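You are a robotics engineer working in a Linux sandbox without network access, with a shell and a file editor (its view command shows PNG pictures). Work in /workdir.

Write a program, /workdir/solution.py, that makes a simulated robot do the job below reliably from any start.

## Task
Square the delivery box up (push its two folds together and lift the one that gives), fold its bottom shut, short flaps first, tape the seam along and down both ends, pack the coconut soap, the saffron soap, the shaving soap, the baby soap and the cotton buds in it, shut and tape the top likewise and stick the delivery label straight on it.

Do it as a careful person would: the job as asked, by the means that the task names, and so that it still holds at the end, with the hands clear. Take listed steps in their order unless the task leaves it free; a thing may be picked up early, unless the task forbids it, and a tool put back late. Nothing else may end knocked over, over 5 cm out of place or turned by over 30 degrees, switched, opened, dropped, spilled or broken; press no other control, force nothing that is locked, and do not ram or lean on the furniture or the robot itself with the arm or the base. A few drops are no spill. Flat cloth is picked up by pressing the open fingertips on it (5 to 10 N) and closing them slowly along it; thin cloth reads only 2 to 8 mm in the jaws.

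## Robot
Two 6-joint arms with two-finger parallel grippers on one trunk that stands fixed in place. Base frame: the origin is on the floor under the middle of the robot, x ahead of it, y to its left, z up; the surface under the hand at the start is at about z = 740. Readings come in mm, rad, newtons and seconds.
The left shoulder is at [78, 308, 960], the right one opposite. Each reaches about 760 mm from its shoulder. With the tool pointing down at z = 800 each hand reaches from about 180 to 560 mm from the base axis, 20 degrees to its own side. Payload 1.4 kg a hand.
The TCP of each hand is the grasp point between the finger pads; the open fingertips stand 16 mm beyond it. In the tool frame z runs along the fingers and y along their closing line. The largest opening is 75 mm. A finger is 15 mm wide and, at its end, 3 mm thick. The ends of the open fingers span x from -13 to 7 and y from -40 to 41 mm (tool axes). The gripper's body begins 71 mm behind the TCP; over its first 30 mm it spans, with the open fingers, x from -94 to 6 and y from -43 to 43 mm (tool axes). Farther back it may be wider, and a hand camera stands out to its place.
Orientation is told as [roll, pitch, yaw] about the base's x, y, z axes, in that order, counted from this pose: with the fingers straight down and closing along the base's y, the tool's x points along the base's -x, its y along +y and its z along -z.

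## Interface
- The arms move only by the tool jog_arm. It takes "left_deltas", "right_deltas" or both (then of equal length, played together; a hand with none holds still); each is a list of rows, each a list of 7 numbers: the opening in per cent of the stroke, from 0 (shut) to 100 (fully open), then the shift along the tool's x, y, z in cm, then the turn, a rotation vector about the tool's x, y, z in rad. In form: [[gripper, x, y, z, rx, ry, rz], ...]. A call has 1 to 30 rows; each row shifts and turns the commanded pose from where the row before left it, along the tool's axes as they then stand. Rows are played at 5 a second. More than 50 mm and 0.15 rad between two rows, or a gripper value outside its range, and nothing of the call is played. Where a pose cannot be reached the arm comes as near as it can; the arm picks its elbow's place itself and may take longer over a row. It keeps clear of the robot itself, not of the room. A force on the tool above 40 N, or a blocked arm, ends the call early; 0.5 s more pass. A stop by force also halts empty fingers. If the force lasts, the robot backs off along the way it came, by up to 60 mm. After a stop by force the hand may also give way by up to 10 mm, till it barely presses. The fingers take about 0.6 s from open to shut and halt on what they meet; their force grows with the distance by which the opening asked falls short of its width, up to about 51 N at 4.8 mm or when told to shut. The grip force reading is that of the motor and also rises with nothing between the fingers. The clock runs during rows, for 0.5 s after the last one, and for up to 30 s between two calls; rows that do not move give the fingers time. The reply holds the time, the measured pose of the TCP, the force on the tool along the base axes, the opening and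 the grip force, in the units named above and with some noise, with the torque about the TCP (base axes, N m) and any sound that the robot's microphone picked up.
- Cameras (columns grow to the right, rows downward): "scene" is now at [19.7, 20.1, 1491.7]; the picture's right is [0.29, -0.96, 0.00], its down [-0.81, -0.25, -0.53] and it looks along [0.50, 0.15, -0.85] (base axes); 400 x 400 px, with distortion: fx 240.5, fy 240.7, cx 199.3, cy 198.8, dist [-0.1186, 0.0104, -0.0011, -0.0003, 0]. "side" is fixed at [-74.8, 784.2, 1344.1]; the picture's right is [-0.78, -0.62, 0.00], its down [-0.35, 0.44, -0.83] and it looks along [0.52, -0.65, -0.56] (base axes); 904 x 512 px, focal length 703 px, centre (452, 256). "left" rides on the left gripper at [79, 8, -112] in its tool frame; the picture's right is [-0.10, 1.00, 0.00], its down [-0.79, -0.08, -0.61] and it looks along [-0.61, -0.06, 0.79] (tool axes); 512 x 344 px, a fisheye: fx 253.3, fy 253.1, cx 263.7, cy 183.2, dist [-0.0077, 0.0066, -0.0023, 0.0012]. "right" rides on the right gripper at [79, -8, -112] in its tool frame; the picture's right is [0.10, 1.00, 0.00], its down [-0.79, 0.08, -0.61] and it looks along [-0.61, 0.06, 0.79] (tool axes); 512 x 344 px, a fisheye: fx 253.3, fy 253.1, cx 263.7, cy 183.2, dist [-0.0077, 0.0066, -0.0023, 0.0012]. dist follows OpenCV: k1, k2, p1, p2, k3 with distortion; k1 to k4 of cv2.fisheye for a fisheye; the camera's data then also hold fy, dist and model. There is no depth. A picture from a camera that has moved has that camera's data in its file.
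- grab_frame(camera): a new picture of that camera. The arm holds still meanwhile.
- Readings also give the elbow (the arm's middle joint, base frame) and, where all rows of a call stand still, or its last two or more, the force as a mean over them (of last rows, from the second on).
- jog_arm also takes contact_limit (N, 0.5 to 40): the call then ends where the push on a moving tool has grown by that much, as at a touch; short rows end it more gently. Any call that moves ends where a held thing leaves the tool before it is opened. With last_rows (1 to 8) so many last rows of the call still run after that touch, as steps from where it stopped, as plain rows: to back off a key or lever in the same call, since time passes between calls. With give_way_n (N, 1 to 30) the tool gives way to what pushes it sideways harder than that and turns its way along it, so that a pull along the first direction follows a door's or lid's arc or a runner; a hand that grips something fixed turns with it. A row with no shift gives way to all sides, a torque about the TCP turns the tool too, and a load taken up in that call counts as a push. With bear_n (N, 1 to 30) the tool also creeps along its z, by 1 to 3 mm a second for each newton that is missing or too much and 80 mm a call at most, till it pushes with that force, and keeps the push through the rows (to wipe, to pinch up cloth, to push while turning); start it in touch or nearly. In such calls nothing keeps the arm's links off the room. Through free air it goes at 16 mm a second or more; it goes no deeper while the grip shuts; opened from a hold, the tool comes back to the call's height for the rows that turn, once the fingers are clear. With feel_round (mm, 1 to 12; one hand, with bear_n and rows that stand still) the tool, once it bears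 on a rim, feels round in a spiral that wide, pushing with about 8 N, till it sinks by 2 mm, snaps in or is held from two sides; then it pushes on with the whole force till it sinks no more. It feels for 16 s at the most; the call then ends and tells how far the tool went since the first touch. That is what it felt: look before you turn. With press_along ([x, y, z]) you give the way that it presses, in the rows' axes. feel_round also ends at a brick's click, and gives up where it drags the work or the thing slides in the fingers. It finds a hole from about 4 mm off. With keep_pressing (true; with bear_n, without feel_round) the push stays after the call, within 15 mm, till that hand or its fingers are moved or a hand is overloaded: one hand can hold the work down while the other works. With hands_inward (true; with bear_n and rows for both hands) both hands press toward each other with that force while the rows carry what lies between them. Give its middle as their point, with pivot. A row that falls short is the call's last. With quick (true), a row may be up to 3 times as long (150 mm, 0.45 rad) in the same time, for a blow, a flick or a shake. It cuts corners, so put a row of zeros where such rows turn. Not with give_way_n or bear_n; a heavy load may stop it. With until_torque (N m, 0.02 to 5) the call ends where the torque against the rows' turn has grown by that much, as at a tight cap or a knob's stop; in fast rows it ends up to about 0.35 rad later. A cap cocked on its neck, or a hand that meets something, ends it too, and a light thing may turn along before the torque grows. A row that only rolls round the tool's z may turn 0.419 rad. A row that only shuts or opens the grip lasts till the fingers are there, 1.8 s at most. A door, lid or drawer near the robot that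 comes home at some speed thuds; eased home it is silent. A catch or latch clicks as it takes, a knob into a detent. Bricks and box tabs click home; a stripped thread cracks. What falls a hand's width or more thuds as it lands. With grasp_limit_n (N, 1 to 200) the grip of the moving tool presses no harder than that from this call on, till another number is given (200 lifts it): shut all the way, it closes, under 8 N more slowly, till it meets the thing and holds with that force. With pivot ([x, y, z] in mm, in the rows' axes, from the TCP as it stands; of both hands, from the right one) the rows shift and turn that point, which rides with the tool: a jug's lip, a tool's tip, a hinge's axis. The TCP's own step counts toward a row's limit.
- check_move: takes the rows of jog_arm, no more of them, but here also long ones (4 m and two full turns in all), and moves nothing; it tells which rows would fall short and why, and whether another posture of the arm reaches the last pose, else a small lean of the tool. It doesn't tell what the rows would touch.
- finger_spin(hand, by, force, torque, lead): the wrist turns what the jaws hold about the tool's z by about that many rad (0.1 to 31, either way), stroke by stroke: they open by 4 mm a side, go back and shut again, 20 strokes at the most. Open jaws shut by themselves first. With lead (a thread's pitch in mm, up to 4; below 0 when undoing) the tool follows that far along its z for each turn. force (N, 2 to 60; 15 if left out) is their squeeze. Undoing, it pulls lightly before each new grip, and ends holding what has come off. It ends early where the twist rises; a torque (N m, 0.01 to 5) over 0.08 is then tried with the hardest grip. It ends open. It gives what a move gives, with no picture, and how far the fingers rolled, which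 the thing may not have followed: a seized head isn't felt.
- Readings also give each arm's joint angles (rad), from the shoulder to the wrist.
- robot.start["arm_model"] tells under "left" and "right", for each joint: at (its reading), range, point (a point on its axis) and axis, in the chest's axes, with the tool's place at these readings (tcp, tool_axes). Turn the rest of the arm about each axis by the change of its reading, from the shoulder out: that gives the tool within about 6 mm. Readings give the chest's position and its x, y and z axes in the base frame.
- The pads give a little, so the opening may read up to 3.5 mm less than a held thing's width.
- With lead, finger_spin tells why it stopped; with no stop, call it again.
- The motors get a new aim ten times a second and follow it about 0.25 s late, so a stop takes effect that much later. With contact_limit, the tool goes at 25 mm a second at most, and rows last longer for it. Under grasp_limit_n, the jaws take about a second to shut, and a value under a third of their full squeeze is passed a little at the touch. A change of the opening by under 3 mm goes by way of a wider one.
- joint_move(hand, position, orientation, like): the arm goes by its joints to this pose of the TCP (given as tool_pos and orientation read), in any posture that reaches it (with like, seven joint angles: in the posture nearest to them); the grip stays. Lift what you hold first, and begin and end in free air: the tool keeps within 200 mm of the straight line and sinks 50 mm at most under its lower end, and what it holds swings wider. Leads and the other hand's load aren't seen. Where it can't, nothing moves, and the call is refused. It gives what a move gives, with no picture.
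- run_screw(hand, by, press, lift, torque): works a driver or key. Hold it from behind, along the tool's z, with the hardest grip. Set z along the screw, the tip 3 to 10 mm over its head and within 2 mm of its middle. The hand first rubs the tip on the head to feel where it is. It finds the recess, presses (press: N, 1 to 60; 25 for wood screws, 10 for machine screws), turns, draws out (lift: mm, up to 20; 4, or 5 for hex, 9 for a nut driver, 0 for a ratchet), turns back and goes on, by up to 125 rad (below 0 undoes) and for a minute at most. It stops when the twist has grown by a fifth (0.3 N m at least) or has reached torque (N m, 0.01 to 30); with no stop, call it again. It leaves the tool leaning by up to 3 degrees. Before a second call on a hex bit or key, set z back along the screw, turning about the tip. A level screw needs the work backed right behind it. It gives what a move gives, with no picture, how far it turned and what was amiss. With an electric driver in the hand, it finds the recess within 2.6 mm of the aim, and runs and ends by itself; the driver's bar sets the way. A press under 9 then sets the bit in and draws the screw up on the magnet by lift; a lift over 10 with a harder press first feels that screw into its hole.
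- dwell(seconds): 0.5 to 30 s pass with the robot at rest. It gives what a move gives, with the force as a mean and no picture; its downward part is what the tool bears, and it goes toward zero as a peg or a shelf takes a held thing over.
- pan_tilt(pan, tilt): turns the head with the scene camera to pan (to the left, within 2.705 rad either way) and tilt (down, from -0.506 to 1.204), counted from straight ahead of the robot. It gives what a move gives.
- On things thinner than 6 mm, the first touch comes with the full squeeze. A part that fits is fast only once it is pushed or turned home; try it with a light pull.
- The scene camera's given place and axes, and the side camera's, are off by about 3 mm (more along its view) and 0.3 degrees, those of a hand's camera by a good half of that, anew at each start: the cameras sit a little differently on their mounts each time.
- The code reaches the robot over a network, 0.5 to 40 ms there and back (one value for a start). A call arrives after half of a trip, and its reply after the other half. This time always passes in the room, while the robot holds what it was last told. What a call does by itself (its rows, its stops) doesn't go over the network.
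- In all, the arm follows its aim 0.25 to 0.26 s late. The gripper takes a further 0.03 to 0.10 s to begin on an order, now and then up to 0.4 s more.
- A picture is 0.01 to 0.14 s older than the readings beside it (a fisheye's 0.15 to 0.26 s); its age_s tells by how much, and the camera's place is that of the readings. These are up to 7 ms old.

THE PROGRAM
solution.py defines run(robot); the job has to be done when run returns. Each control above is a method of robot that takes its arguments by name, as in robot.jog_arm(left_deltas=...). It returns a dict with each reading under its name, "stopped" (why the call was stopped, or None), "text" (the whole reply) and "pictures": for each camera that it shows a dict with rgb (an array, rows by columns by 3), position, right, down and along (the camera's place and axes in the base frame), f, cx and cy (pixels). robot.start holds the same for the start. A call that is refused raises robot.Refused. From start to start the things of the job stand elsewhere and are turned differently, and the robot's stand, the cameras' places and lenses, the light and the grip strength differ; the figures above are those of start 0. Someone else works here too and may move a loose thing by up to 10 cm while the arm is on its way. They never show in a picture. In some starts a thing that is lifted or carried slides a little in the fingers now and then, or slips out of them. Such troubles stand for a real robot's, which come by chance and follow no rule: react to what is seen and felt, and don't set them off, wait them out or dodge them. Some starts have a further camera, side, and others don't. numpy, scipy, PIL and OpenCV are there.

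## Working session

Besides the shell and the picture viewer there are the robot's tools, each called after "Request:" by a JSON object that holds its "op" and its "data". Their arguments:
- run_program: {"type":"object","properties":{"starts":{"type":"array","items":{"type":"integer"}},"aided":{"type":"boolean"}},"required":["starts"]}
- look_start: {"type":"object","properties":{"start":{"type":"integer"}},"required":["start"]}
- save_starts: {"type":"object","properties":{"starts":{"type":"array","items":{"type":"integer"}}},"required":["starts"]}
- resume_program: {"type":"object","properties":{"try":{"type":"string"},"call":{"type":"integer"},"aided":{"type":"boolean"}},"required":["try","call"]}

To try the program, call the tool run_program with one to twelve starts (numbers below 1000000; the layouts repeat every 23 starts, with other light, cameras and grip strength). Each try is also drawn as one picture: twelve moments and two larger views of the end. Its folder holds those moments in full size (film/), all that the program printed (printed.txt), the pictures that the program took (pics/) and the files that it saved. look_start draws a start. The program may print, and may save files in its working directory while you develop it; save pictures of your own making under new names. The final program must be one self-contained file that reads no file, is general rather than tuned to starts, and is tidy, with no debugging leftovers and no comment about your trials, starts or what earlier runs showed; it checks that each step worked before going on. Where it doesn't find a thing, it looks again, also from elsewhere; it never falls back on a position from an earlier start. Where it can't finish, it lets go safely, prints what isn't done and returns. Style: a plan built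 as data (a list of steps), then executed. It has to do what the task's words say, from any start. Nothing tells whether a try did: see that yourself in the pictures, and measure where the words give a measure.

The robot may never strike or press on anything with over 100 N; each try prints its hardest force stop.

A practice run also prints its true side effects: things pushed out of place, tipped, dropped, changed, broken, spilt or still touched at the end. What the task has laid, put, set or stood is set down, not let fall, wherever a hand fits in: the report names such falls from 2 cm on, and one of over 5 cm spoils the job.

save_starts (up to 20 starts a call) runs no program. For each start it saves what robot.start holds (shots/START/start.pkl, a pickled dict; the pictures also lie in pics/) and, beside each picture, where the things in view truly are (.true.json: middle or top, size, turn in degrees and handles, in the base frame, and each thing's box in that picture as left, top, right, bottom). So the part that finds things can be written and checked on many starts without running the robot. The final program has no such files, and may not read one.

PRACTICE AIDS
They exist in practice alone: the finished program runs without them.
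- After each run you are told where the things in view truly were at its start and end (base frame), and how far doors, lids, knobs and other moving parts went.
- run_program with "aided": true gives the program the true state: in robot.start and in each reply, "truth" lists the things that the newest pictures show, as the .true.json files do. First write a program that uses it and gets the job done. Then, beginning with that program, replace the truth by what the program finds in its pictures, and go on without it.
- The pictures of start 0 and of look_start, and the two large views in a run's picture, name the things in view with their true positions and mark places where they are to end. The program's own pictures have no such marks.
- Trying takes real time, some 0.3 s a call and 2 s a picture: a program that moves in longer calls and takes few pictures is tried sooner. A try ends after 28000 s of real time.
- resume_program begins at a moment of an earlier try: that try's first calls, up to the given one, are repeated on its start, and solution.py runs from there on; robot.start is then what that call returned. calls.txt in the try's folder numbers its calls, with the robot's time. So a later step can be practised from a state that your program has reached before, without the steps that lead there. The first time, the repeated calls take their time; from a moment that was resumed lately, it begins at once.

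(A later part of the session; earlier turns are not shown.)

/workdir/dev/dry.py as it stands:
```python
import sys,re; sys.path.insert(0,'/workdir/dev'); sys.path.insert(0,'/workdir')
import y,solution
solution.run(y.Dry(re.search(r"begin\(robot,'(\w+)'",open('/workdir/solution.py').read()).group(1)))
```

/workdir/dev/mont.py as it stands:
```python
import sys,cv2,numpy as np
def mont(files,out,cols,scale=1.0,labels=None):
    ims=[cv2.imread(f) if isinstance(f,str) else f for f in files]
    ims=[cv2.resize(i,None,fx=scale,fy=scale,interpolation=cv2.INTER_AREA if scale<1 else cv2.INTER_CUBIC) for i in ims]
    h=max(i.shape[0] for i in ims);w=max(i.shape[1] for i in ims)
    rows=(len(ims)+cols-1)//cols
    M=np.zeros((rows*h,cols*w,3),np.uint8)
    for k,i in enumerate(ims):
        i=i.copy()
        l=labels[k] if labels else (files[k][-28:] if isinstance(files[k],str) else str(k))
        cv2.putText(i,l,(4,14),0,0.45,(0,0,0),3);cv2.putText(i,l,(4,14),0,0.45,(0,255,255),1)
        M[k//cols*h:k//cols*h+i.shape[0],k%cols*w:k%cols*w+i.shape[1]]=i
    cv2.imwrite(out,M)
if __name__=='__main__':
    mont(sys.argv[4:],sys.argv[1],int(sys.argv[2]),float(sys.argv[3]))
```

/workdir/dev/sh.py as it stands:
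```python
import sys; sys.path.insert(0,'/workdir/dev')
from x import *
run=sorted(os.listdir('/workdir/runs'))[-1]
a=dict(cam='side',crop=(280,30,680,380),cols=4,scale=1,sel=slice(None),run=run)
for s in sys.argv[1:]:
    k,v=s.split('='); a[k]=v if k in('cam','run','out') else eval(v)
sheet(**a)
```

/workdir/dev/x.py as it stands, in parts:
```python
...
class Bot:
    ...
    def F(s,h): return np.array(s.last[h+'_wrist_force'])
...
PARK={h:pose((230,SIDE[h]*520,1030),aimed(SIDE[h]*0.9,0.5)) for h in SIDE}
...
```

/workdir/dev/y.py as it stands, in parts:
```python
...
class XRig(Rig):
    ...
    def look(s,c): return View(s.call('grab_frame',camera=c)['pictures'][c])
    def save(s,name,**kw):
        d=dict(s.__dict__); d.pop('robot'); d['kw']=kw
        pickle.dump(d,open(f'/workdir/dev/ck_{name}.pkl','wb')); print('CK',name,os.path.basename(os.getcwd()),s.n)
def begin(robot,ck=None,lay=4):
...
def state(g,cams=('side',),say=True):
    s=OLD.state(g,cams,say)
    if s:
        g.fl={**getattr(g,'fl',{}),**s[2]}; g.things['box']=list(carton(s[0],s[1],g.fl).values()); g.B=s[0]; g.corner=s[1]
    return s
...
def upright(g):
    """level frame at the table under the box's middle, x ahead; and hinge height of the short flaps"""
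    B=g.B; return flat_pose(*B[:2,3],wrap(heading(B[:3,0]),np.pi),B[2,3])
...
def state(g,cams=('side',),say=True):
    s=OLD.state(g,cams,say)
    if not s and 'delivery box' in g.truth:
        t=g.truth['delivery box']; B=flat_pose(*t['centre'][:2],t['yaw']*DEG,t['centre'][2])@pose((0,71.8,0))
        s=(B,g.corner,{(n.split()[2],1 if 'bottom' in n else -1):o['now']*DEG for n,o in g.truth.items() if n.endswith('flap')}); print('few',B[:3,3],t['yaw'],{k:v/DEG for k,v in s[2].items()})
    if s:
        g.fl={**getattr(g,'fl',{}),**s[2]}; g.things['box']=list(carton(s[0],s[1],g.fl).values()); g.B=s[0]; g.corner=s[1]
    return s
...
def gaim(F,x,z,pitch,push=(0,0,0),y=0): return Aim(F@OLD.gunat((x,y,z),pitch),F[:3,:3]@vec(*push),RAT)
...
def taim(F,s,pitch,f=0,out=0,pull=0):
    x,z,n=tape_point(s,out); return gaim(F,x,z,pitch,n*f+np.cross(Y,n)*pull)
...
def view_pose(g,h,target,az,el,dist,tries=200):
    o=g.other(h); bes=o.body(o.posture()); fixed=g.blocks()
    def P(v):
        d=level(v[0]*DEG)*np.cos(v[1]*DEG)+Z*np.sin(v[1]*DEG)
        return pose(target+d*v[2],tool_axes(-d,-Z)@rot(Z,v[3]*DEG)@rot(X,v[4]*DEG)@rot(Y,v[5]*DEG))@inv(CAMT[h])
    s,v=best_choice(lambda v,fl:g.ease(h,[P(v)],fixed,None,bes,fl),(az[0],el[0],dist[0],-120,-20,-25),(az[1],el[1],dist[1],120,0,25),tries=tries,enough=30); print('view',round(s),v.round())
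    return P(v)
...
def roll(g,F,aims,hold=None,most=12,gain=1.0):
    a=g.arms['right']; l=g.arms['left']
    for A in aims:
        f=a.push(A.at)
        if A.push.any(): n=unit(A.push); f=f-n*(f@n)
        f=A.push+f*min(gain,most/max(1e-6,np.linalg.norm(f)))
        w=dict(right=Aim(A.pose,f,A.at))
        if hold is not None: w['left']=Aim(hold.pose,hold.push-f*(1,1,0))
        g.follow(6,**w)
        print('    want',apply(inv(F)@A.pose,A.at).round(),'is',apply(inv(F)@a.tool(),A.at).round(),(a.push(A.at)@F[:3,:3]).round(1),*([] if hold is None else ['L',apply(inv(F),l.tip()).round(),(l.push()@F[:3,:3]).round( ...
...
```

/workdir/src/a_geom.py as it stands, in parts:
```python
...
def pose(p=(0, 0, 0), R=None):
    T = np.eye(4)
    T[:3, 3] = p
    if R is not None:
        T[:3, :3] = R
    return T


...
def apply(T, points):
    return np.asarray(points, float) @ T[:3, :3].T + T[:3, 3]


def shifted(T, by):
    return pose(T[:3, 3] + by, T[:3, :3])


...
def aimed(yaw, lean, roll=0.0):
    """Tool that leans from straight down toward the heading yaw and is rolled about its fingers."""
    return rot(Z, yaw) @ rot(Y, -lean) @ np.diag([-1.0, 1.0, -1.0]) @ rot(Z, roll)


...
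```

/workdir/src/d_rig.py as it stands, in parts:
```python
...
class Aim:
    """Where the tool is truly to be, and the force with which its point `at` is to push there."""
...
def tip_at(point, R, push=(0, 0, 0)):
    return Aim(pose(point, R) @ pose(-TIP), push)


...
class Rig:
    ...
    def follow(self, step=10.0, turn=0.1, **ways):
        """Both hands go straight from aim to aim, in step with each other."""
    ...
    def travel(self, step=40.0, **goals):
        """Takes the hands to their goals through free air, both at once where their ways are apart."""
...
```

View /workdir/view/a.jpg

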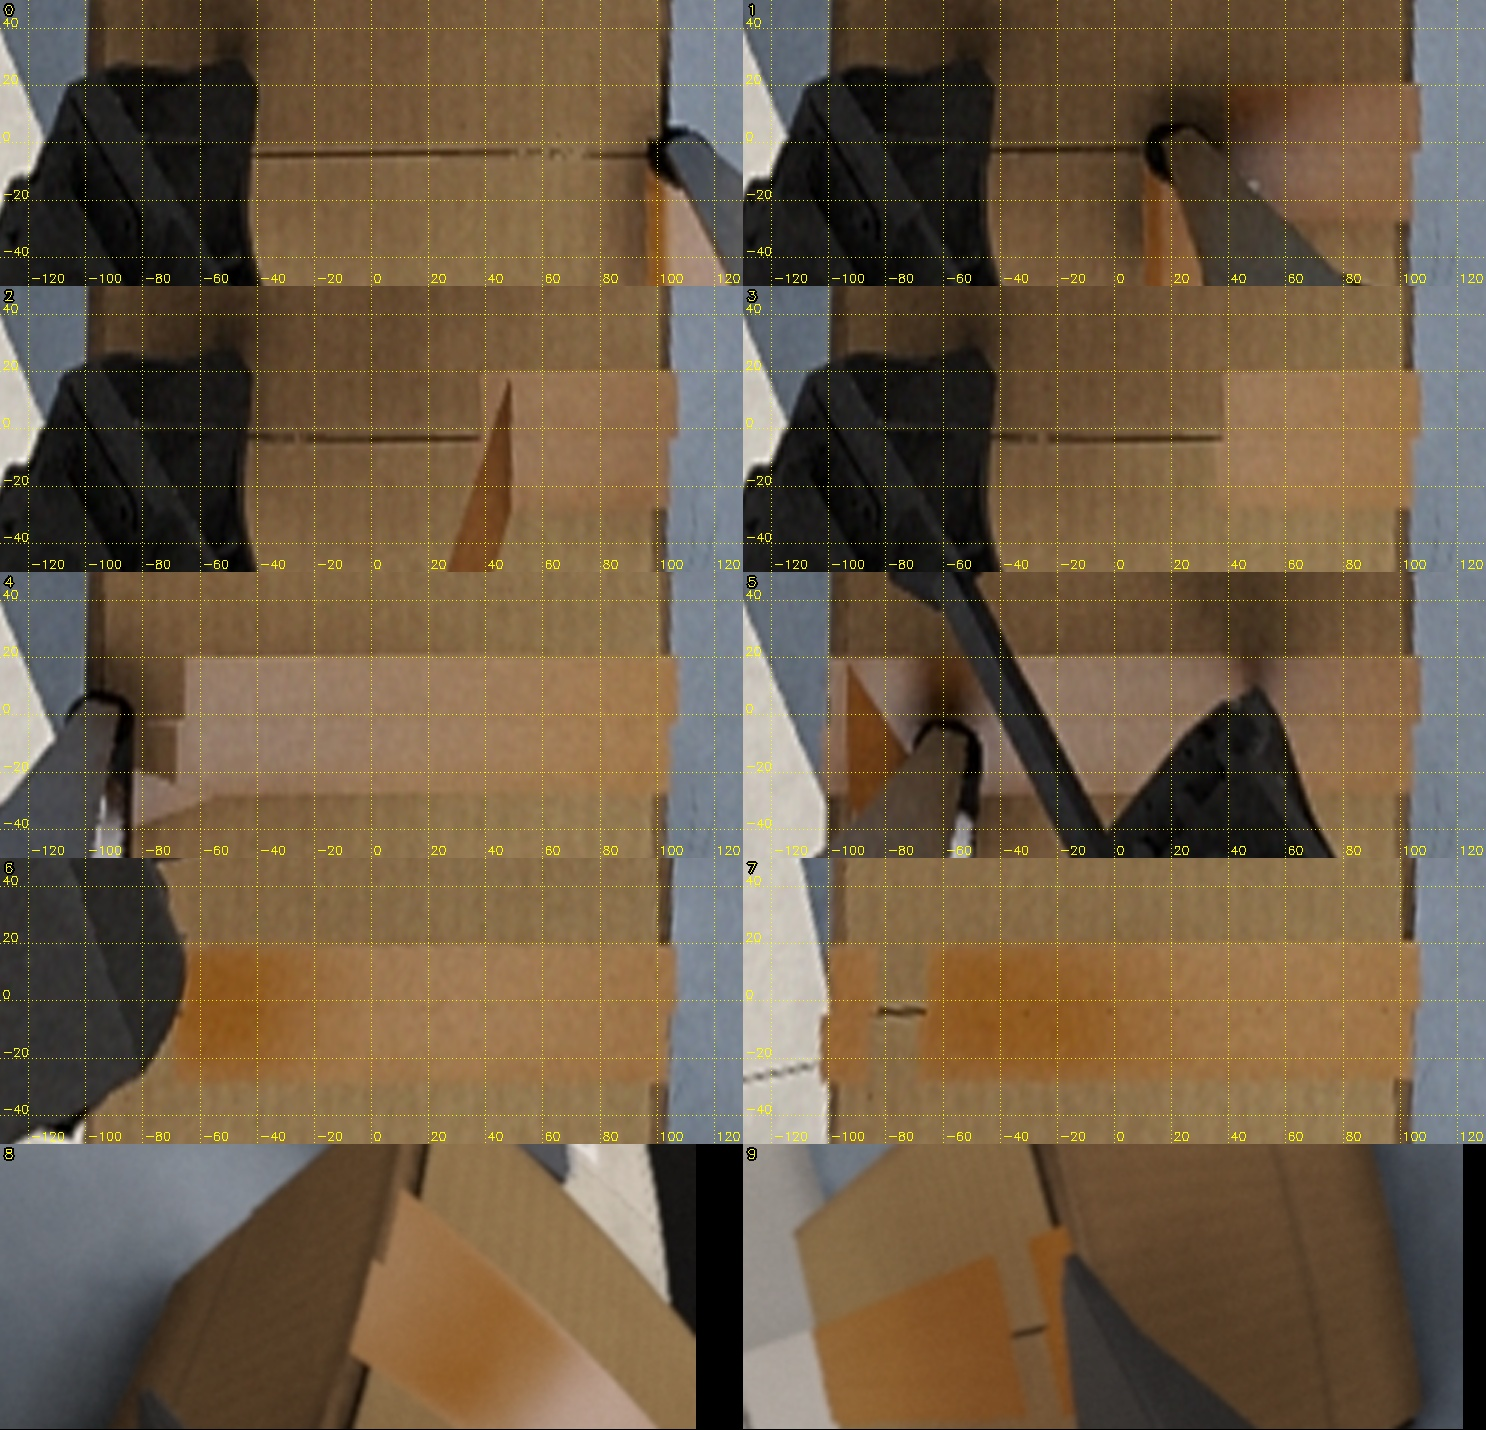

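```bash
cd /workdir; cat > solution.py <<'EOF'
import sys; sys.path.insert(0,'/workdir/dev')
from y import *
def run(robot):
    g=begin(robot,'hold'); cams=('side','scene'); F=upright(g)@pose((0,10,0))
    H=Aim(g.arms['left'].aim.pose,(0,0,-20)); g.follow(left=H)
    roll(g,F,[taim(F,-190,85,0,15)]*2+[taim(F,s,85,3) for s in (-190,-190,-180,-170,-160,-150,-140,-130,-124)]+[taim(F,s,85,1) for s in (-119,-114,-109,-104)],H); state(g,cams)
    roll(g,F,[taim(F,s,85,f) for s,f in ((-95,1),(-85,1),(-75,1),(-65,1),(-55,2),(-45,2),(-35,2),(-25,3),(-15,3))],H); state(g,cams); g.look('right'); g.look('left')
EOF
python3 dev/dry.py | grep -v want
```

```text
(no output)
```

Request:
{"op": "resume_program", "data": {"try": "036_start4", "call": 143, "aided": true}}

```text
start 4: the program ran to its end; ended at 287 s after 31 calls; force stops 0; side effects: order carton back bottom is still touched; order carton front bottom is still touched; order gun is still touched; picture: runs/043_start4/film.png
truly, at the start (base frame, mm): delivery box middle [410.0, 200.0, 742.0], turned -90.0 degrees; coconut soap middle [316.0, 441.0, 766.0], turned 145.0 degrees; delivery box inside top [365.0, 200.0, 813.0], turned -90.0 degrees; saffron soap middle [543.0, 493.0, 766.0], turned 148.0 degrees; shaving soap middle [514.0, 339.0, 760.0], turned 90.0 degrees; baby soap middle [582.0, 207.0, 764.0], turned 98.0 degrees; cotton buds middle [578.0, 395.0, 762.0], turned -89.0 degrees; delivery label middle [313.0, -135.0, 815.0], turned -90.0 degrees; delivery box back bottom flap middle [324.0, 60.0, 751.0], turned to 0.0 degrees (shut 90.0, open 0.0); label feeder middle [351.0, -135.0, 777.0], turned -90.0 degrees; delivery box back wall middle [410.0, 60.0, 751.0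], turned to 178.0 degrees (shut 90.0, open 0.0); delivery box front bottom flap middle [324.0, 200.0, 742.0], turned to 0.0 degrees (shut 90.0, open 0.0); delivery box left bottom flap middle [328.0, 230.0, 748.0], turned to 0.0 degrees (shut 90.0, open 0.0); delivery box back top flap middle [496.0, 60.0, 751.0], turned to 0.0 degrees (shut 90.0, open 0.0); delivery box left wall middle [410.0, 230.0, 748.0], turned to 2.0 degrees (shut 90.0, open 0.0); display hook middle [352.0, 542.0, 751.0], turned -87.0 degrees
truly, at the end (base frame, mm): delivery box middle [386.0, 100.0, 861.0], turned -21.0 degrees; coconut soap middle [316.0, 441.0, 766.0], turned 145.0 degrees; delivery box inside top [412.0, 167.0, 906.0], turned -21.0 degrees; saffron soap middle [543.0, 493.0, 766.0], turned 148.0 degrees; shaving soap middle [514.0, 339.0, 760.0], turned 90.0 degrees; baby soap middle [582.0, 207.0, 764.0], turned 98.0 degrees; cotton buds middle [578.0, 395.0, 762.0], turned -89.0 degrees; delivery label middle [313.0, -135.0, 815.0], turned -90.0 degrees; delivery box left bottom flap middle [351.0, 190.0, 908.0], turned to 90.1 degrees (shut 90.0, open 0.0); delivery box back bottom flap middle [427.0, 199.0, 912.0], turned to 90.0 degrees (shut 90.0, open 0.0); red tape gun middle [470.0, 149.0, 1072.0], turned -60.0 degrees; delivery box left wall middle [318.0, 203.0, 861.0], turned to 88.8 degrees (shut 90.0, open 0.0); delivery box front bottom flap middle [399.0, 133.0, 912.0], turned to 90.4 degrees (shut 90.0, open 0.0); delivery box back wall middle [440.0, 233.0, 861.0], turned to 91.2 degrees (shut 90.0, open 0.0); delivery box right bottom flap middle [475.0, 143.0, 908.0], turned to 90.3 degrees (shut 90.0, open 0.0); delivery box left top flap middle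 [318.0, 203.0, 779.0], turned to 0.0 degrees (shut 90.0, open 0.0)
truly, parts that move: delivery box back bottom flap turns from 90 (shut) to 0 (open) degrees: 0 at the start, 0 to 90.3 on the way, 90 at the end; delivery box back wall turns from 90 (shut) to 0 (open) degrees: 178 at the start, 91.2 to 178 on the way, 91.2 at the end; delivery box front bottom flap turns from 90 (shut) to 0 (open) degrees: 0 at the start, 0 to 90.4 on the way, 90.4 at the end; delivery box left bottom flap turns from 90 (shut) to 0 (open) degrees: 0 at the start, 0 to 90.1 on the way, 90.1 at the end; delivery box back top flap turns from 90 (shut) to 0 (open) degrees: 0 at the start, 0 to 0 on the way, 0 at the end; delivery box left wall turns from 90 (shut) to 0 (open) degrees: 2 at the start, 2 to 88.8 on the way, 88.8 at the end; delivery box right bottom flap turns from 90 (shut) to 0 (open) degrees: 89.5 at the start, 89.5 to 90.3 on the way, 90.3 at the end; delivery box left top flap turns from 90 (shut) to 0 (open) degrees: 0 at the start, 0 to 0 on the way, 0 at the end
   0. -14.] is [132.  -3. -17.] [ 0.1 -0.4  0.8] L [-57.  -6.  53.] [ -0.  -0. -20.]
    want [116.  -0. -14.] is [115.  -8. -21.] [-2.8  0.3  0.4] L [-54.  -5.  55.] [  2.   0. -19.]
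    want [116.  -0. -14.] is [115.  -6. -20.] [-2.9  0.6  0.3] L [-53.  -5.  54.] [  2.  -0. -19.]
    want [116.  -0.  -4.] is [115.  -5. -16.] [-2.9 -1.   1.7] L [-53.  -6.  55.] [  2.  -1. -19.]
    want [116.  -0.   6.] is [115.  -4.   1.] [-2.8 -1.8  1.9] L [-54.  -4.  55.] [  2.   1. -19.]
    want [116.  -0.  16.] is [114.  -6.   8.] [-2.9 -2.3  2.4] L [-54.  -1.  55.] [  3.   1. -20.]
    want [116.  -0.  26.] is [115.  -6.  22.] [-2.9 -1.5  2. ] L [-51.   2.  55.] [  2.   1. -19.]
    want [116.  -0.  36.] is [114.  -4.  32.] [-2.8 -1.5  1.9] L [-51.   2.  55.] [  2.   0. -19.]
    want [116.  -0.  46.] is [114.  -4.  41.] [-2.8 -1.9  2.2] L [-51.   2.  55.] [  2.   0. -19.]
    want [116.  -0.  52.] is [114.  -4.  49.] [-2.7 -1.8  1.8] L [-50.   3.  55.] [  1.   1. -18.]
    want [115.   0.  57.] is [109.  -6.  55.] [-1.3 -0.8  1.2] L [-51.   3.  55.] [  0.   0. -18.]
    want [113.  -0.  61.] is [109.  -5.  55.] [-1.6 -0.8  0.5] L [-51.   4.  55.] [  1.  -1. -19.]
    want [109.  -0.  64.] is [109.  -6.  55.] [-1.9 -1.2  0.4] L [-51.   4.  56.] [  1.  -1. -19.]
    want [104.  -0.  65.] is [109.  -7.  56.] [-2.2 -1.  -0.6] L [-51.   3.  55.] [  1.  -0. -19.]
161 box [417. 163. 861.] x [ 0.92 -0.38 -0.  ] z [ 0. -0.  1.] c 88.7 bb=88 fb=90 lb=90 rb=90 lt=0
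! 162 jog_arm ['heard: rip']
    want [95.  0. 65.] is [109.  -8.  56.] [-3.1 -0.3 -0.5] L [-52.   2.  54.] [  1.  -0. -18.]
    want [85.  0. 65.] is [108.  -8.  56.] [-4.5 -0.2 -0.2] L [-50.   2.  55.] [  1.  -1. -18.]
    want [75. -0. 65.] is [74. -3. 66.] [-4.2 -0.1 -1.7] L [-50.   1.  55.] [  2.  -0. -18.]
! 165 jog_arm ['heard: rip']
    want [65. -0. 65.] is [12. -3. 64.] [-0.2 -0.7 -1.7] L [-50.   0.  55.] [  2.  -0. -18.]
    want [55. -0. 65.] is [43.  0. 64.] [ 0.7 -1.3 -2. ] L [-56.   0.  53.] [  1.  -1. -20.]
    want [45. -0. 65.] is [50. -3. 64.] [ 0.4 -0.6 -2.5] L [-56.   0.  54.] [  1.  -0. -21.]
    want [35. -0. 65.] is [42. -1. 65.] [ 0.  -0.6 -2.1] L [-56.  -0.  54.] [  1.  -1. -21.]
! 169 jog_arm ['heard: rip']
    want [25. -0. 65.] is [31. -2. 64.] [-0.3 -0.4 -3.3] L [-57.  -2.  53.] [  1.  -1. -20.]
    want [15.  0. 65.] is [16. -2. 64.] [-0.4  0.2 -3.2] L [-57.  -2.  53.] [  1.  -1. -20.]
172 box [413. 166. 861.] x [ 0.93 -0.36 -0.  ] z [ 0. -0.  1.] c 88.8 bb=90 fb=90 lb=90 rb=90 lt=0
```

```bash
cd /workdir; head -18 runs/043*/printed.txt
```

```text
    want [131.   0. -14.] is [129.   0. -13.] [ 0.2 -0.2  0.7] L [-56.  -5.  53.] [  0.  -0. -20.]
    want [131.   0. -14.] is [132.  -3. -17.] [ 0.1 -0.4  0.8] L [-57.  -6.  53.] [ -0.  -0. -20.]
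    want [116.  -0. -14.] is [115.  -8. -21.] [-2.8  0.3  0.4] L [-54.  -5.  55.] [  2.   0. -19.]
    want [116.  -0. -14.] is [115.  -6. -20.] [-2.9  0.6  0.3] L [-53.  -5.  54.] [  2.  -0. -19.]
    want [116.  -0.  -4.] is [115.  -5. -16.] [-2.9 -1.   1.7] L [-53.  -6.  55.] [  2.  -1. -19.]
    want [116.  -0.   6.] is [115.  -4.   1.] [-2.8 -1.8  1.9] L [-54.  -4.  55.] [  2.   1. -19.]
    want [116.  -0.  16.] is [114.  -6.   8.] [-2.9 -2.3  2.4] L [-54.  -1.  55.] [  3.   1. -20.]
    want [116.  -0.  26.] is [115.  -6.  22.] [-2.9 -1.5  2. ] L [-51.   2.  55.] [  2.   1. -19.]
    want [116.  -0.  36.] is [114.  -4.  32.] [-2.8 -1.5  1.9] L [-51.   2.  55.] [  2.   0. -19.]
    want [116.  -0.  46.] is [114.  -4.  41.] [-2.8 -1.9  2.2] L [-51.   2.  55.] [  2.   0. -19.]
    want [116.  -0.  52.] is [114.  -4.  49.] [-2.7 -1.8  1.8] L [-50.   3.  55.] [  1.   1. -18.]
    want [115.   0.  57.] is [109.  -6.  55.] [-1.3 -0.8  1.2] L [-51.   3.  55.] [  0.   0. -18.]
    want [113.  -0.  61.] is [109.  -5.  55.] [-1.6 -0.8  0.5] L [-51.   4.  55.] [  1.  -1. -19.]
    want [109.  -0.  64.] is [109.  -6.  55.] [-1.9 -1.2  0.4] L [-51.   4.  56.] [  1.  -1. -19.]
    want [104.  -0.  65.] is [109.  -7.  56.] [-2.2 -1.  -0.6] L [-51.   3.  55.] [  1.  -0. -19.]
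161 box [417. 163. 861.] x [ 0.92 -0.38 -0.  ] z [ 0. -0.  1.] c 88.7 bb=88 fb=90 lb=90 rb=90 lt=0
! 162 jog_arm ['heard: rip']
    want [95.  0. 65.] is [109.  -8.  56.] [-3.1 -0.3 -0.5] L [-52.   2.  54.] [  1.  -0. -18.]
```

```bash
cd /workdir; sed -i "s/hold.push-f\*(1,1,0))/hold.push-0.8*f*(1,1,0))/" dev/y.py; cat > solution.py <<'EOF'
import sys; sys.path.insert(0,'/workdir/dev')
from y import *
def run(robot):
    g=begin(robot,'hold'); cams=('side','scene'); F=upright(g)@pose((0,10,0))
    H=Aim(g.arms['left'].aim.pose,(0,0,-27)); g.follow(left=H)
    roll(g,F,[taim(F,-180,85,0,15)]+[taim(F,s,85,f) for s,f in ((-180,3.5),(-180,4.5),(-170,5),(-160,5),(-150,5),(-140,5),(-130,5),(-130,1))]+[gaim(F,122,60,85),gaim(F,115,72,85),gaim(F,98,72,85)],H); state(g,cams)
    roll(g,F,[taim(F,s,85,f) for s,f in ((-95,1),(-95,5),(-85,5),(-75,5),(-65,5),(-55,5),(-45,5),(-35,5),(-25,5),(-15,5))],H); state(g,cams); g.save('top',H=H)
EOF
python3 dev/dry.py | grep -v want
```

```text
(no output)
```

Request:
{"op": "resume_program", "data": {"try": "036_start4", "call": 143, "aided": true}}

```text
start 4: the program crashed; ended at 266 s after 1 calls; force stops 0; side effects: order carton back bottom is still touched; order carton front bottom is still touched; order gun is still touched; picture: runs/044_start4/film.png
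truly, at the start (base frame, mm): delivery box middle [410.0, 200.0, 742.0], turned -90.0 degrees; coconut soap middle [316.0, 441.0, 766.0], turned 145.0 degrees; delivery box inside top [365.0, 200.0, 813.0], turned -90.0 degrees; saffron soap middle [543.0, 493.0, 766.0], turned 148.0 degrees; shaving soap middle [514.0, 339.0, 760.0], turned 90.0 degrees; baby soap middle [582.0, 207.0, 764.0], turned 98.0 degrees; cotton buds middle [578.0, 395.0, 762.0], turned -89.0 degrees; delivery label middle [313.0, -135.0, 815.0], turned -90.0 degrees; delivery box back bottom flap middle [324.0, 60.0, 751.0], turned to 0.0 degrees (shut 90.0, open 0.0); label feeder middle [351.0, -135.0, 777.0], turned -90.0 degrees; delivery box back wall middle [410.0, 60.0, 751.0], turned to 178.0 degrees (shut 90.0, open 0.0); delivery box front bottom flap middle [324.0, 200.0, 742.0], turned to 0.0 degrees (shut 90.0, open 0.0); delivery box left bottom flap middle [328.0, 230.0, 748.0], turned to 0.0 degrees (shut 90.0, open 0.0); delivery box back top flap middle [496.0, 60.0, 751.0], turned to 0.0 degrees (shut 90.0, open 0.0); delivery box left wall middle [410.0, 230.0, 748.0], turned to 2.0 degrees (shut 90.0, open 0.0); display hook middle [352.0, 542.0, 751.0], turned -87.0 degrees
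truly, at the end (base frame, mm): delivery box middle [388.0, 97.0, 861.0], turned -22.0 degrees; coconut soap middle [316.0, 441.0, 766.0], turned 145.0 degrees; delivery box inside top [416.0, 163.0, 906.0], turned -22.0 degrees; saffron soap middle [543.0, 493.0, 766.0], turned 148.0 degrees; shaving soap middle [514.0, 339.0, 760.0], turned 90.0 degrees; baby soap middle [582.0, 207.0, 764.0], turned 98.0 degrees; cotton buds middle [578.0, 395.0, 762.0], turned -89.0 degrees; delivery label middle [313.0, -135.0, 815.0], turned -90.0 degrees; delivery box left bottom flap middle [355.0, 187.0, 909.0], turned to 89.0 degrees (shut 90.0, open 0.0); delivery box back bottom flap middle [433.0, 197.0, 923.0], turned to 72.5 degrees (shut 90.0, open 0.0); delivery box front bottom flap middle [401.0, 129.0, 920.0], turned to 76.4 degrees (shut 90.0, open 0.0); red tape gun middle [581.0, 83.0, 964.0], turned -141.0 degrees; delivery box left wall middle [323.0, 202.0, 861.0], turned to 88.7 degrees (shut 90.0, open 0.0); delivery box back wall middle [446.0, 229.0, 861.0], turned to 91.3 degrees (shut 90.0, open 0.0); delivery box right bottom flap middle [478.0, 138.0, 909.0], turned to 88.8 degrees (shut 90.0, open 0.0); delivery box right wall middle [511.0, 124.0, 861.0], turned to 88.7 degrees (shut 90.0, open 0.0)
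truly, parts that move: delivery box back bottom flap turns from 90 (shut) to 0 (open) degrees: 0 at the start, 0 to 86.5 on the way, 72.5 at the end; delivery box back wall turns from 90 (shut) to 0 (open) degrees: 178 at the start, 91.3 to 178 on the way, 91.3 at the end; delivery box front bottom flap turns from 90 (shut) to 0 (open) degrees: 0 at the start, 0 to 87.7 on the way, 76.4 at the end; delivery box left bottom flap turns from 90 (shut) to 0 (open) degrees: 0 at the start, 0 to 89.6 on the way, 89 at the end; delivery box back top flap turns from 90 (shut) to 0 (open) degrees: 0 at the start, 0 to 0 on the way, 0 at the end; delivery box left wall turns from 90 (shut) to 0 (open) degrees: 2 at the start, 2 to 88.7 on the way, 88.7 at the end; delivery box right bottom flap turns from 90 (shut) to 0 (open) degrees: 89.5 at the start, 88.8 to 89.5 on the way, 88.8 at the end; delivery box left top flap turns from 90 (shut) to 0 (open) degrees: 0 at the start, 0 to 0 on the way, 0 at the end
! 144 jog_arm stopped in row 8 (left hand): the arm was blocked (hand on something outside); the commanded pose is now the measured one
Traceback (most recent call last):
  File "solution.py", line 5, in run
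    H=Aim(g.arms['left'].aim.pose,(0,0,-27)); g.follow(left=H)
                                              ~~~~~~~~^^^^^^^^
  File "/workdir/src/d_rig.py", line 168, in follow
    self.play({hand: track[1:] for hand, track in tracks.items()})
    ~~~~~~~~~^^^^^^^^^^^^^^^^^^^^^^^^^^^^^^^^^^^^^^^^^^^^^^^^^^^^^
  File "/workdir/src/d_rig.py", line 151, in play
    raise Stopped(reply["stopped"] or "a hand could not go all the way")
d_rig.Stopped: stopped in row 8 (left hand): the arm was blocked (hand on something outside); the commanded pose is now the measured one
```

```bash
cd /workdir; sed -i "s/hold.push-0.8\*f\*(1,1,0))/hold.push-f*(1,1,0))/" dev/y.py; cat > solution.py <<'EOF'
import sys; sys.path.insert(0,'/workdir/dev')
from y import *
def run(robot):
    g=begin(robot,'gunfar'); cams=('side',); F=upright(g)
    B=lambda o:tip_at(apply(F,(-103.6-5-o,0,20)),F[:3,:3]@aimed(0,45*DEG))
    g.arms['left'].opening=70; g.travel(left=B(20)); g.follow(5,left=B(0)); H=B(0); F=F@pose((0,12,0))
    roll(g,F,[taim(F,-185,88,0,15)]*2+[taim(F,-185,88,f) for f in (2,4,6)],H)
    roll(g,F,[taim(F,s,88,6) for s in (-175,-165,-155,-145,-135,-130)],H); state(g,cams)
    roll(g,F,[taim(F,-135,88,1)]+[taim(F,-130,88,0,o) for o in (20,40)],H); state(g,cams)
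    roll(g,F,[taim(F,-170,55,0,20),taim(F,-170,55,0,5)]+[taim(F,-170,55,f) for f in (2,4,6)],H)
    roll(g,F,[taim(F,s,55,6) for s in (-160,-150,-140,-130)],H); state(g,cams)
    roll(g,F,[taim(F,-135,55,1)]+[taim(F,-130,55,0,o) for o in (20,40)],H); state(g,cams)
EOF
python3 dev/dry.py | grep -v want
```

```text
(no output)
```

Request:
{"op": "resume_program", "data": {"try": "034_start4", "call": 129, "aided": true}}

```text
start 4: the program ran to its end; ended at 287 s after 32 calls; force stops 0; side effects: order gun is still touched; picture: runs/045_start4/film.png
truly, at the start (base frame, mm): delivery box middle [410.0, 200.0, 742.0], turned -90.0 degrees; coconut soap middle [316.0, 441.0, 766.0], turned 145.0 degrees; delivery box inside top [365.0, 200.0, 813.0], turned -90.0 degrees; saffron soap middle [543.0, 493.0, 766.0], turned 148.0 degrees; shaving soap middle [514.0, 339.0, 760.0], turned 90.0 degrees; baby soap middle [582.0, 207.0, 764.0], turned 98.0 degrees; cotton buds middle [578.0, 395.0, 762.0], turned -89.0 degrees; delivery label middle [313.0, -135.0, 815.0], turned -90.0 degrees; delivery box back bottom flap middle [324.0, 60.0, 751.0], turned to 0.0 degrees (shut 90.0, open 0.0); label feeder middle [351.0, -135.0, 777.0], turned -90.0 degrees; delivery box back wall middle [410.0, 60.0, 751.0], turned to 178.0 degrees (shut 90.0, open 0.0); delivery box front bottom flap middle [324.0, 200.0, 742.0], turned to 0.0 degrees (shut 90.0, open 0.0); delivery box left bottom flap middle [328.0, 230.0, 748.0], turned to 0.0 degrees (shut 90.0, open 0.0); delivery box back top flap middle [496.0, 60.0, 751.0], turned to 0.0 degrees (shut 90.0, open 0.0); delivery box left wall middle [410.0, 230.0, 748.0], turned to 2.0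 degrees (shut 90.0, open 0.0); display hook middle [352.0, 542.0, 751.0], turned -87.0 degrees
truly, at the end (base frame, mm): delivery box middle [383.0, 84.0, 861.0], turned -25.0 degrees; coconut soap middle [316.0, 441.0, 766.0], turned 145.0 degrees; delivery box inside top [413.0, 149.0, 906.0], turned -25.0 degrees; saffron soap middle [543.0, 493.0, 766.0], turned 148.0 degrees; shaving soap middle [514.0, 339.0, 760.0], turned 90.0 degrees; baby soap middle [582.0, 207.0, 764.0], turned 98.0 degrees; cotton buds middle [578.0, 395.0, 762.0], turned -89.0 degrees; delivery label middle [313.0, -135.0, 815.0], turned -90.0 degrees; delivery box left wall middle [319.0, 192.0, 861.0], turned to 91.1 degrees (shut 90.0, open 0.0); delivery box left bottom flap middle [352.0, 178.0, 910.0], turned to 87.8 degrees (shut 90.0, open 0.0); red tape gun middle [522.0, 131.0, 1051.0], turned -29.0 degrees; delivery box left top flap middle [319.0, 192.0, 779.0], turned to 0.0 degrees (shut 90.0, open 0.0); delivery box back bottom flap middle [429.0, 190.0, 934.0], turned to 53.1 degrees (shut 90.0, open 0.0); delivery box front bottom flap middle [395.0, 110.0, 934.0], turned to 52.9 degrees (shut 90.0, open 0.0); delivery box back wall middle [441.0, 216.0, 861.0], turned to 88.9 degrees (shut 90.0, open 0.0); delivery box right bottom flap middle [472.0, 121.0, 910.0], turned to 87.8 degrees (shut 90.0, open 0.0)
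truly, parts that move: delivery box back bottom flap turns from 90 (shut) to 0 (open) degrees: 0 at the start, 0 to 64.5 on the way, 53.1 at the end; delivery box back wall turns from 90 (shut) to 0 (open) degrees: 178 at the start, 87.4 to 178 on the way, 88.9 at the end; delivery box front bottom flap turns from 90 (shut) to 0 (open) degrees: 0 at the start, 0 to 59.1 on the way, 52.9 at the end; delivery box left bottom flap turns from 90 (shut) to 0 (open) degrees: 0 at the start, 0 to 89 on the way, 87.8 at the end; delivery box back top flap turns from 90 (shut) to 0 (open) degrees: 0 at the start, -0.5 to 0 on the way, -0.5 at the end; delivery box left wall turns from 90 (shut) to 0 (open) degrees: 2 at the start, 2 to 92.6 on the way, 91.1 at the end; delivery box right bottom flap turns from 90 (shut) to 0 (open) degrees: 87.9 at the start, 87.2 to 88.8 on the way, 87.8 at the end; delivery box right wall turns from 90 (shut) to 0 (open) degrees: 88.7 at the start, 88.7 to 89.4 on the way, 89.4 at the end
 0.   1.] is [113.  -6. -12.] [-5.6 -1.1  1.9] L [-108.  -11.   21.] [6. 0. 0.]
! 138 jog_arm ['heard: rip']
    want [116.   0.  11.] is [114.  -4.   6.] [-5.6 -0.8  1.8] L [-108.   -9.   20.] [5. 1. 1.]
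    want [116.   0.  21.] is [114.  -2.  16.] [-5.5 -1.1  2.1] L [-107.   -9.   20.] [5. 0. 1.]
    want [116.   0.  31.] is [114.  -3.  28.] [-5.6 -1.   1.9] L [-108.   -7.   20.] [4. 1. 1.]
    want [116.   0.  41.] is [114.  -3.  37.] [-5.6 -1.2  1.8] L [-108.   -8.   20.] [4. 1. 2.]
    want [116.   0.  46.] is [113.  -4.  44.] [-5.6 -0.7  1.3] L [-108.   -8.   20.] [4. 1. 2.]
143 box [420. 163. 870.] x [ 0.93 -0.36  0.09] z [-0.09  0.04  1.  ] c 89.0 bb=53 fb=53 lb=88 bt=-0 lt=0
    want [116.   0.  41.] is [114.  -3.  41.] [-0.7 -0.2  0.6] L [-108.   -8.   21.] [0. 0. 0.]
    want [136.   0.  46.] is [123.  -2.  45.] [ 0.  -0.7  0.2] L [-108.   -8.   20.] [-1. -0.  1.]
    want [156.   0.  46.] is [151.  -4.  42.] [ 0.2 -0.4  0. ] L [-109.   -7.   19.] [-1.  0.  1.]
147 box [418. 163. 861.] x [ 0.93 -0.37 -0.  ] z [ 0. -0.  1.] c 89.0 bb=53 fb=53 lb=88 bt=-0 lt=0
! 148 jog_arm ['heard: snap']
    want [136.  -0.   6.] is [150.  -7.   4.] [-1.  -0.7  0.8] L [-111.  -10.   18.] [-1. -0.  1.]
    want [121.   0.   6.] is [134.   1.  17.] [-1.8 -0.1 -0.1] L [-111.  -10.   17.] [0. 0. 1.]
    want [116.  -0.   6.] is [133.  -0.  18.] [-2.8  0.3 -0.7] L [-111.  -10.   17.] [ 2. -0.  1.]
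    want [116.  -0.   6.] is [129.   2.  18.] [-4.2  0.9 -1.7] L [-111.  -10.   17.] [ 3. -1.  1.]
    want [116.  -0.   6.] is [126.   2.  18.] [-5.3  2.2 -3.5] L [-112.  -11.   17.] [ 6. -1.  1.]
    want [116.  -0.  16.] is [124.  -0.  18.] [-6.5  1.4 -3.6] L [-112.  -11.   17.] [ 5. -2.  1.]
    want [116.  -0.  26.] is [123.  -7.  17.] [-6.8  0.5 -2.8] L [-111.  -11.   17.] [ 6. -1.  1.]
    want [116.  -0.  36.] is [122. -10.  17.] [-7.4 -1.1 -0.6] L [-112.  -11.   17.] [ 6. -1.  1.]
    want [116.  -0.  46.] is [117. -12.  29.] [-6.  -0.3 -0. ] L [-113.   -9.   16.] [6. 0. 0.]
157 box [410. 155. 866.] x [ 0.91 -0.42  0.05] z [-0.05  0.02  1.  ] c 92.6 bb=61 fb=53 lb=89 rb=89 lt=0
    want [116.  -0.  41.] is [118.  -8.  32.] [-0.9  1.  -0.1] L [-113.   -9.   17.] [ 1. -0.  0.]
    want [136.  -0.  46.] is [120.   5.  43.] [ 0.   0.6 -0.2] L [-109.  -14.   19.] [-1. -0.  2.]
    want [156.  -0.  46.] is [150.  -0.  43.] [ 0.3  0.5 -0.2] L [-110.  -15.   17.] [-2.  0.  2.]
161 box [412. 150. 861.] x [ 0.91 -0.42 -0.  ] z [0. 0. 1.] c 91.1 bb=53 fb=53 lb=88 rb=88 lt=0
```

```bash
cd /workdir; head -7 runs/045*/printed.txt;python3 dev/sh.py 'crop=(250,40,500,280)' cols=4 scale=1.5; cat > solution.py <<'EOF'
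import sys; sys.path.insert(0,'/workdir/dev')
from y import *
def run(robot):
    g=begin(robot,'near2'); cams=('side','scene'); F=upright(g)@pose((0,8,0)); H=g.kw['H']
    roll(g,F,[taim(F,s,47,5) for s in (70,80,90,95)]+[taim(F,95,47,1),gaim(F,-105,70,47),gaim(F,-122,62,47)],H)
    roll(g,F,[taim(F,s,47,f) for s,f in ((130,1),(130,4.6))]+[taim(F,s,47,4.6) for s in range(135,186,5)],H); state(g,cams); g.save('down',H=H)
    roll(g,F,[taim(F,180,47,0,o) for o in (0,10,30)],H); state(g,cams)
    g.follow(right=gaim(F,-150,100,47),left=[H.pose,shifted(H.pose,Z*30)]); g.travel(left=PARK['left']); g.travel(right=gaim(F,-50,150,60,y=-200)); state(g,cams)
    g.save('taped'); g.arms['left'].opening=0
    g.travel(left=view_pose(g,'left',apply(F,(-104,0,0)),(130,200),(15,50),(170,260),600)); g.look('left')
EOF
python3 dev/dry.py | grep -v want
```

```text
    want [131.   0.  -9.] is [129.  -1.  -9.] [ 0.2 -0.4  0.7] L [-111.   -9.   18.] [-1.  0.  1.]
    want [131.   0.  -9.] is [131.  -2. -10.] [ 0.2 -0.6  0.4] L [-111.   -8.   18.] [-1. -0.  1.]
    want [116.   0.  -9.] is [115.  -7. -17.] [-1.7  0.4  0.2] L [-109.   -8.   20.] [1. 0. 1.]
    want [116.   0.  -9.] is [114.  -5. -16.] [-3.7 -0.1  0.4] L [-109.  -11.   20.] [ 4. -1.  0.]
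    want [116.   0.  -9.] is [113.  -5. -16.] [-5.6 -0.2  0.6] L [-108.  -10.   21.] [ 6. -0. -0.]
    want [116.   0.   1.] is [113.  -6. -12.] [-5.6 -1.1  1.9] L [-108.  -11.   21.] [6. 0. 0.]
! 138 jog_arm ['heard: rip']
view 30 [144.  48. 203. -95.  -7.  21.]
```

Request:
{"op": "resume_program", "data": {"try": "042_start4", "call": 201, "aided": true}}

```text
start 4: the program crashed; ended at 361 s after 19 calls; force stops 0; side effects: order carton back bottom is still touched; order gun is still touched; picture: runs/046_start4/film.png
truly, at the start (base frame, mm): delivery box middle [410.0, 200.0, 742.0], turned -90.0 degrees; coconut soap middle [316.0, 441.0, 766.0], turned 145.0 degrees; delivery box inside top [365.0, 200.0, 813.0], turned -90.0 degrees; saffron soap middle [543.0, 493.0, 766.0], turned 148.0 degrees; shaving soap middle [514.0, 339.0, 760.0], turned 90.0 degrees; baby soap middle [582.0, 207.0, 764.0], turned 98.0 degrees; cotton buds middle [578.0, 395.0, 762.0], turned -89.0 degrees; delivery label middle [313.0, -135.0, 815.0], turned -90.0 degrees; delivery box back bottom flap middle [324.0, 60.0, 751.0], turned to 0.0 degrees (shut 90.0, open 0.0); label feeder middle [351.0, -135.0, 777.0], turned -90.0 degrees; delivery box back wall middle [410.0, 60.0, 751.0], turned to 178.0 degrees (shut 90.0, open 0.0); delivery box front bottom flap middle [324.0, 200.0, 742.0], turned to 0.0 degrees (shut 90.0, open 0.0); delivery box left bottom flap middle [328.0, 230.0, 748.0], turned to 0.0 degrees (shut 90.0, open 0.0); delivery box back top flap middle [496.0, 60.0, 751.0], turned to 0.0 degrees (shut 90.0, open 0.0); delivery box left wall middle [410.0, 230.0, 748.0], turned to 2.0 degrees (shut 90.0, open 0.0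); display hook middle [352.0, 542.0, 751.0], turned -87.0 degrees
truly, at the end (base frame, mm): delivery box middle [396.0, 61.0, 861.0], turned -11.0 degrees; coconut soap middle [316.0, 441.0, 766.0], turned 145.0 degrees; delivery box inside top [409.0, 131.0, 906.0], turned -11.0 degrees; saffron soap middle [543.0, 493.0, 766.0], turned 148.0 degrees; shaving soap middle [514.0, 339.0, 760.0], turned 90.0 degrees; baby soap middle [582.0, 207.0, 764.0], turned 98.0 degrees; cotton buds middle [578.0, 395.0, 762.0], turned -89.0 degrees; delivery label middle [313.0, -135.0, 815.0], turned -90.0 degrees; delivery box right bottom flap middle [476.0, 119.0, 908.0], turned to 90.2 degrees (shut 90.0, open 0.0); delivery box back bottom flap middle [419.0, 166.0, 912.0], turned to 90.4 degrees (shut 90.0, open 0.0); red tape gun middle [258.0, 168.0, 1054.0], turned -11.0 degrees; delivery box right wall middle [511.0, 112.0, 861.0], turned to 88.7 degrees (shut 90.0, open 0.0); delivery box back wall middle [426.0, 201.0, 861.0], turned to 91.3 degrees (shut 90.0, open 0.0); delivery box front bottom flap middle [402.0, 96.0, 912.0], turned to 90.3 degrees (shut 90.0, open 0.0); delivery box left bottom flap middle [346.0, 143.0, 908.0], turned to 90.4 degrees (shut 90.0, open 0.0); delivery box right top flap middle [510.0, 112.0, 779.0], turned to 1.1 degrees (shut 90.0, open 0.0)
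truly, parts that move: delivery box back bottom flap turns from 90 (shut) to 0 (open) degrees: 0 at the start, 0 to 90.4 on the way, 90.4 at the end; delivery box back wall turns from 90 (shut) to 0 (open) degrees: 178 at the start, 91.3 to 178 on the way, 91.3 at the end; delivery box front bottom flap turns from 90 (shut) to 0 (open) degrees: 0 at the start, 0 to 90.3 on the way, 90.3 at the end; delivery box left bottom flap turns from 90 (shut) to 0 (open) degrees: 0 at the start, 0 to 90.4 on the way, 90.4 at the end; delivery box back top flap turns from 90 (shut) to 0 (open) degrees: 0 at the start, 0 to 1.4 on the way, 0.9 at the end; delivery box left wall turns from 90 (shut) to 0 (open) degrees: 2 at the start, 2 to 88.7 on the way, 88.7 at the end; delivery box left top flap turns from 90 (shut) to 0 (open) degrees: 0 at the start, 0 to 0 on the way, 0 at the end; delivery box right bottom flap turns from 90 (shut) to 0 (open) degrees: 89.9 at the start, 89.9 to 90.2 on the way, 90.2 at the end
.  -2. -22.]
    want [-105.   -0.   70.] is [-111.   -5.   55.] [-1.2 -1.8  1.6] L [68. 28. 57.] [  1.  -1. -22.]
    want [-122.   -0.   62.] is [-125.   -2.   63.] [0.1 0.4 0.1] L [68. 30. 57.] [  2.  -0. -23.]
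    want [-116.   -0.   46.] is [-110.   -2.   54.] [ 1.7  2.6 -1.8] L [67. 28. 58.] [ -0.  -2. -23.]
    want [-116.   -0.   46.] is [-88.  -5.  63.] [ 1.5  1.2 -1.2] L [66. 27. 58.] [ -3.  -5. -23.]
    want [-116.   -0.   41.] is [-80.  -9.  63.] [ 1.3  1.2 -1.8] L [66. 27. 57.] [ -4.  -3. -23.]
    want [-116.   -0.   36.] is [-78.  -6.  64.] [ 1.5  1.6 -2.7] L [65. 27. 57.] [ -4.  -3. -22.]
! 213 jog_arm ['heard: rip']
    want [-116.   -0.   31.] is [-78.  -5.  64.] [ 2.1  2.5 -4.1] L [65. 27. 56.] [ -4.  -3. -22.]
    want [-116.   -0.   26.] is [-78.   0.  65.] [ 2.1  3.1 -5.7] L [65. 27. 57.] [ -4.  -4. -23.]
    want [-116.   -0.   21.] is [-79.   5.  66.] [ 2.2  3.4 -7.3] L [66. 27. 57.] [ -4.  -5. -23.]
    want [-116.   -0.   16.] is [-79.   6.  67.] [ 3.3  4.8 -9.8] L [65. 26. 56.] [ -4.  -5. -22.]
    want [-116.   -0.   11.] is [-81.  11.  68.] [  3.6   6.1 -12.2] L [66. 23. 57.] [ -4.  -5. -22.]
    want [-116.   -0.    6.] is [-83.  15.  68.] [  3.7   6.4 -13. ] L [65. 21. 56.] [ -4.  -5. -21.]
    want [-116.   -0.    1.] is [-82.  19.  69.] [  3.3   5.8 -12.9] L [65. 21. 56.] [ -4.  -5. -21.]
! 220 jog_arm stopped in row 1 (right hand): the arm was blocked; the commanded pose is now the measured one
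Traceback (most recent call last):
  File "solution.py", line 6, in run
    roll(g,F,[taim(F,s,47,f) for s,f in ((130,1),(130,4.6))]+[taim(F,s,47,4.6) for s in range(135,186,5)],H); state(g,cams); g.save('down',H=H)
    ~~~~^^^^^^^^^^^^^^^^^^^^^^^^^^^^^^^^^^^^^^^^^^^^^^^^^^^^^^^^^^^^^^^^^^^^^^^^^^^^^^^^^^^^^^^^^^^^^^^^^^^^
  File "/workdir/dev/y.py", line 318, in roll
    g.follow(6,**w)
    ~~~~~~~~^^^^^^^
  File "/workdir/src/d_rig.py", line 168, in follow
    self.play({hand: track[1:] for hand, track in tracks.items()})
    ~~~~~~~~~^^^^^^^^^^^^^^^^^^^^^^^^^^^^^^^^^^^^^^^^^^^^^^^^^^^^^
  File "/workdir/src/d_rig.py", line 151, in play
    raise Stopped(reply["stopped"] or "a hand could not go all the way")
d_rig.Stopped: stopped in row 1 (right hand): the arm was blocked; the commanded pose is now the measured one
```

```bash
cd /workdir; head -7 runs/046*/printed.txt; python3 - <<'EOF'
import sys; sys.path.insert(0,'dev')
from x import *
L=[cv2.imread(f) for f in sorted(glob.glob('runs/046*/pics/*left.png'))]
S=[cv2.resize(cv2.imread(f)[40:270,330:670],None,fx=1.5,fy=1.5) for f in sorted(glob.glob('runs/046*/pics/*side.png'))][1:]
S+=[cv2.resize(cv2.imread(f)[150:265,120:290],None,fx=3,fy=3,interpolation=cv2.INTER_CUBIC) for f in sorted(glob.glob('runs/046*/pics/*scene.png'))][2:]
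S+=[cv2.resize(cv2.imread(f)[40:270,230:570],None,fx=1.5,fy=1.5) for f in sorted(glob.glob('runs/045*/pics/*side.png'))][:2]
mont(L+S,'view/a.jpg',3)
EOF
```

```text
! 202 jog_arm ['heard: rip']
    want [-70.  -0.  65.] is [-75.  -2.  64.] [ 2.2  3.5 -6.4] L [68. 28. 58.] [  0.  -3. -23.]
    want [-80.  -0.  65.] is [-77.  -4.  65.] [ 2.5  4.1 -5.3] L [66. 25. 57.] [ -2.  -4. -22.]
    want [-90.  -0.  65.] is [-87.  -0.  63.] [ 1.2  2.  -3.6] L [66. 24. 56.] [ -2.  -5. -22.]
! 205 jog_arm ['heard: rip']
    want [-95.  -0.  65.] is [-92.  -1.  64.] [ 0.3  1.  -4.4] L [67. 24. 57.] [ -1.  -3. -22.]
    want [-95.  -0.  65.] is [-95.   0.  62.] [-0.6 -0.3 -0.3] L [68. 27. 57.] [ -0.  -2. -22.]
```

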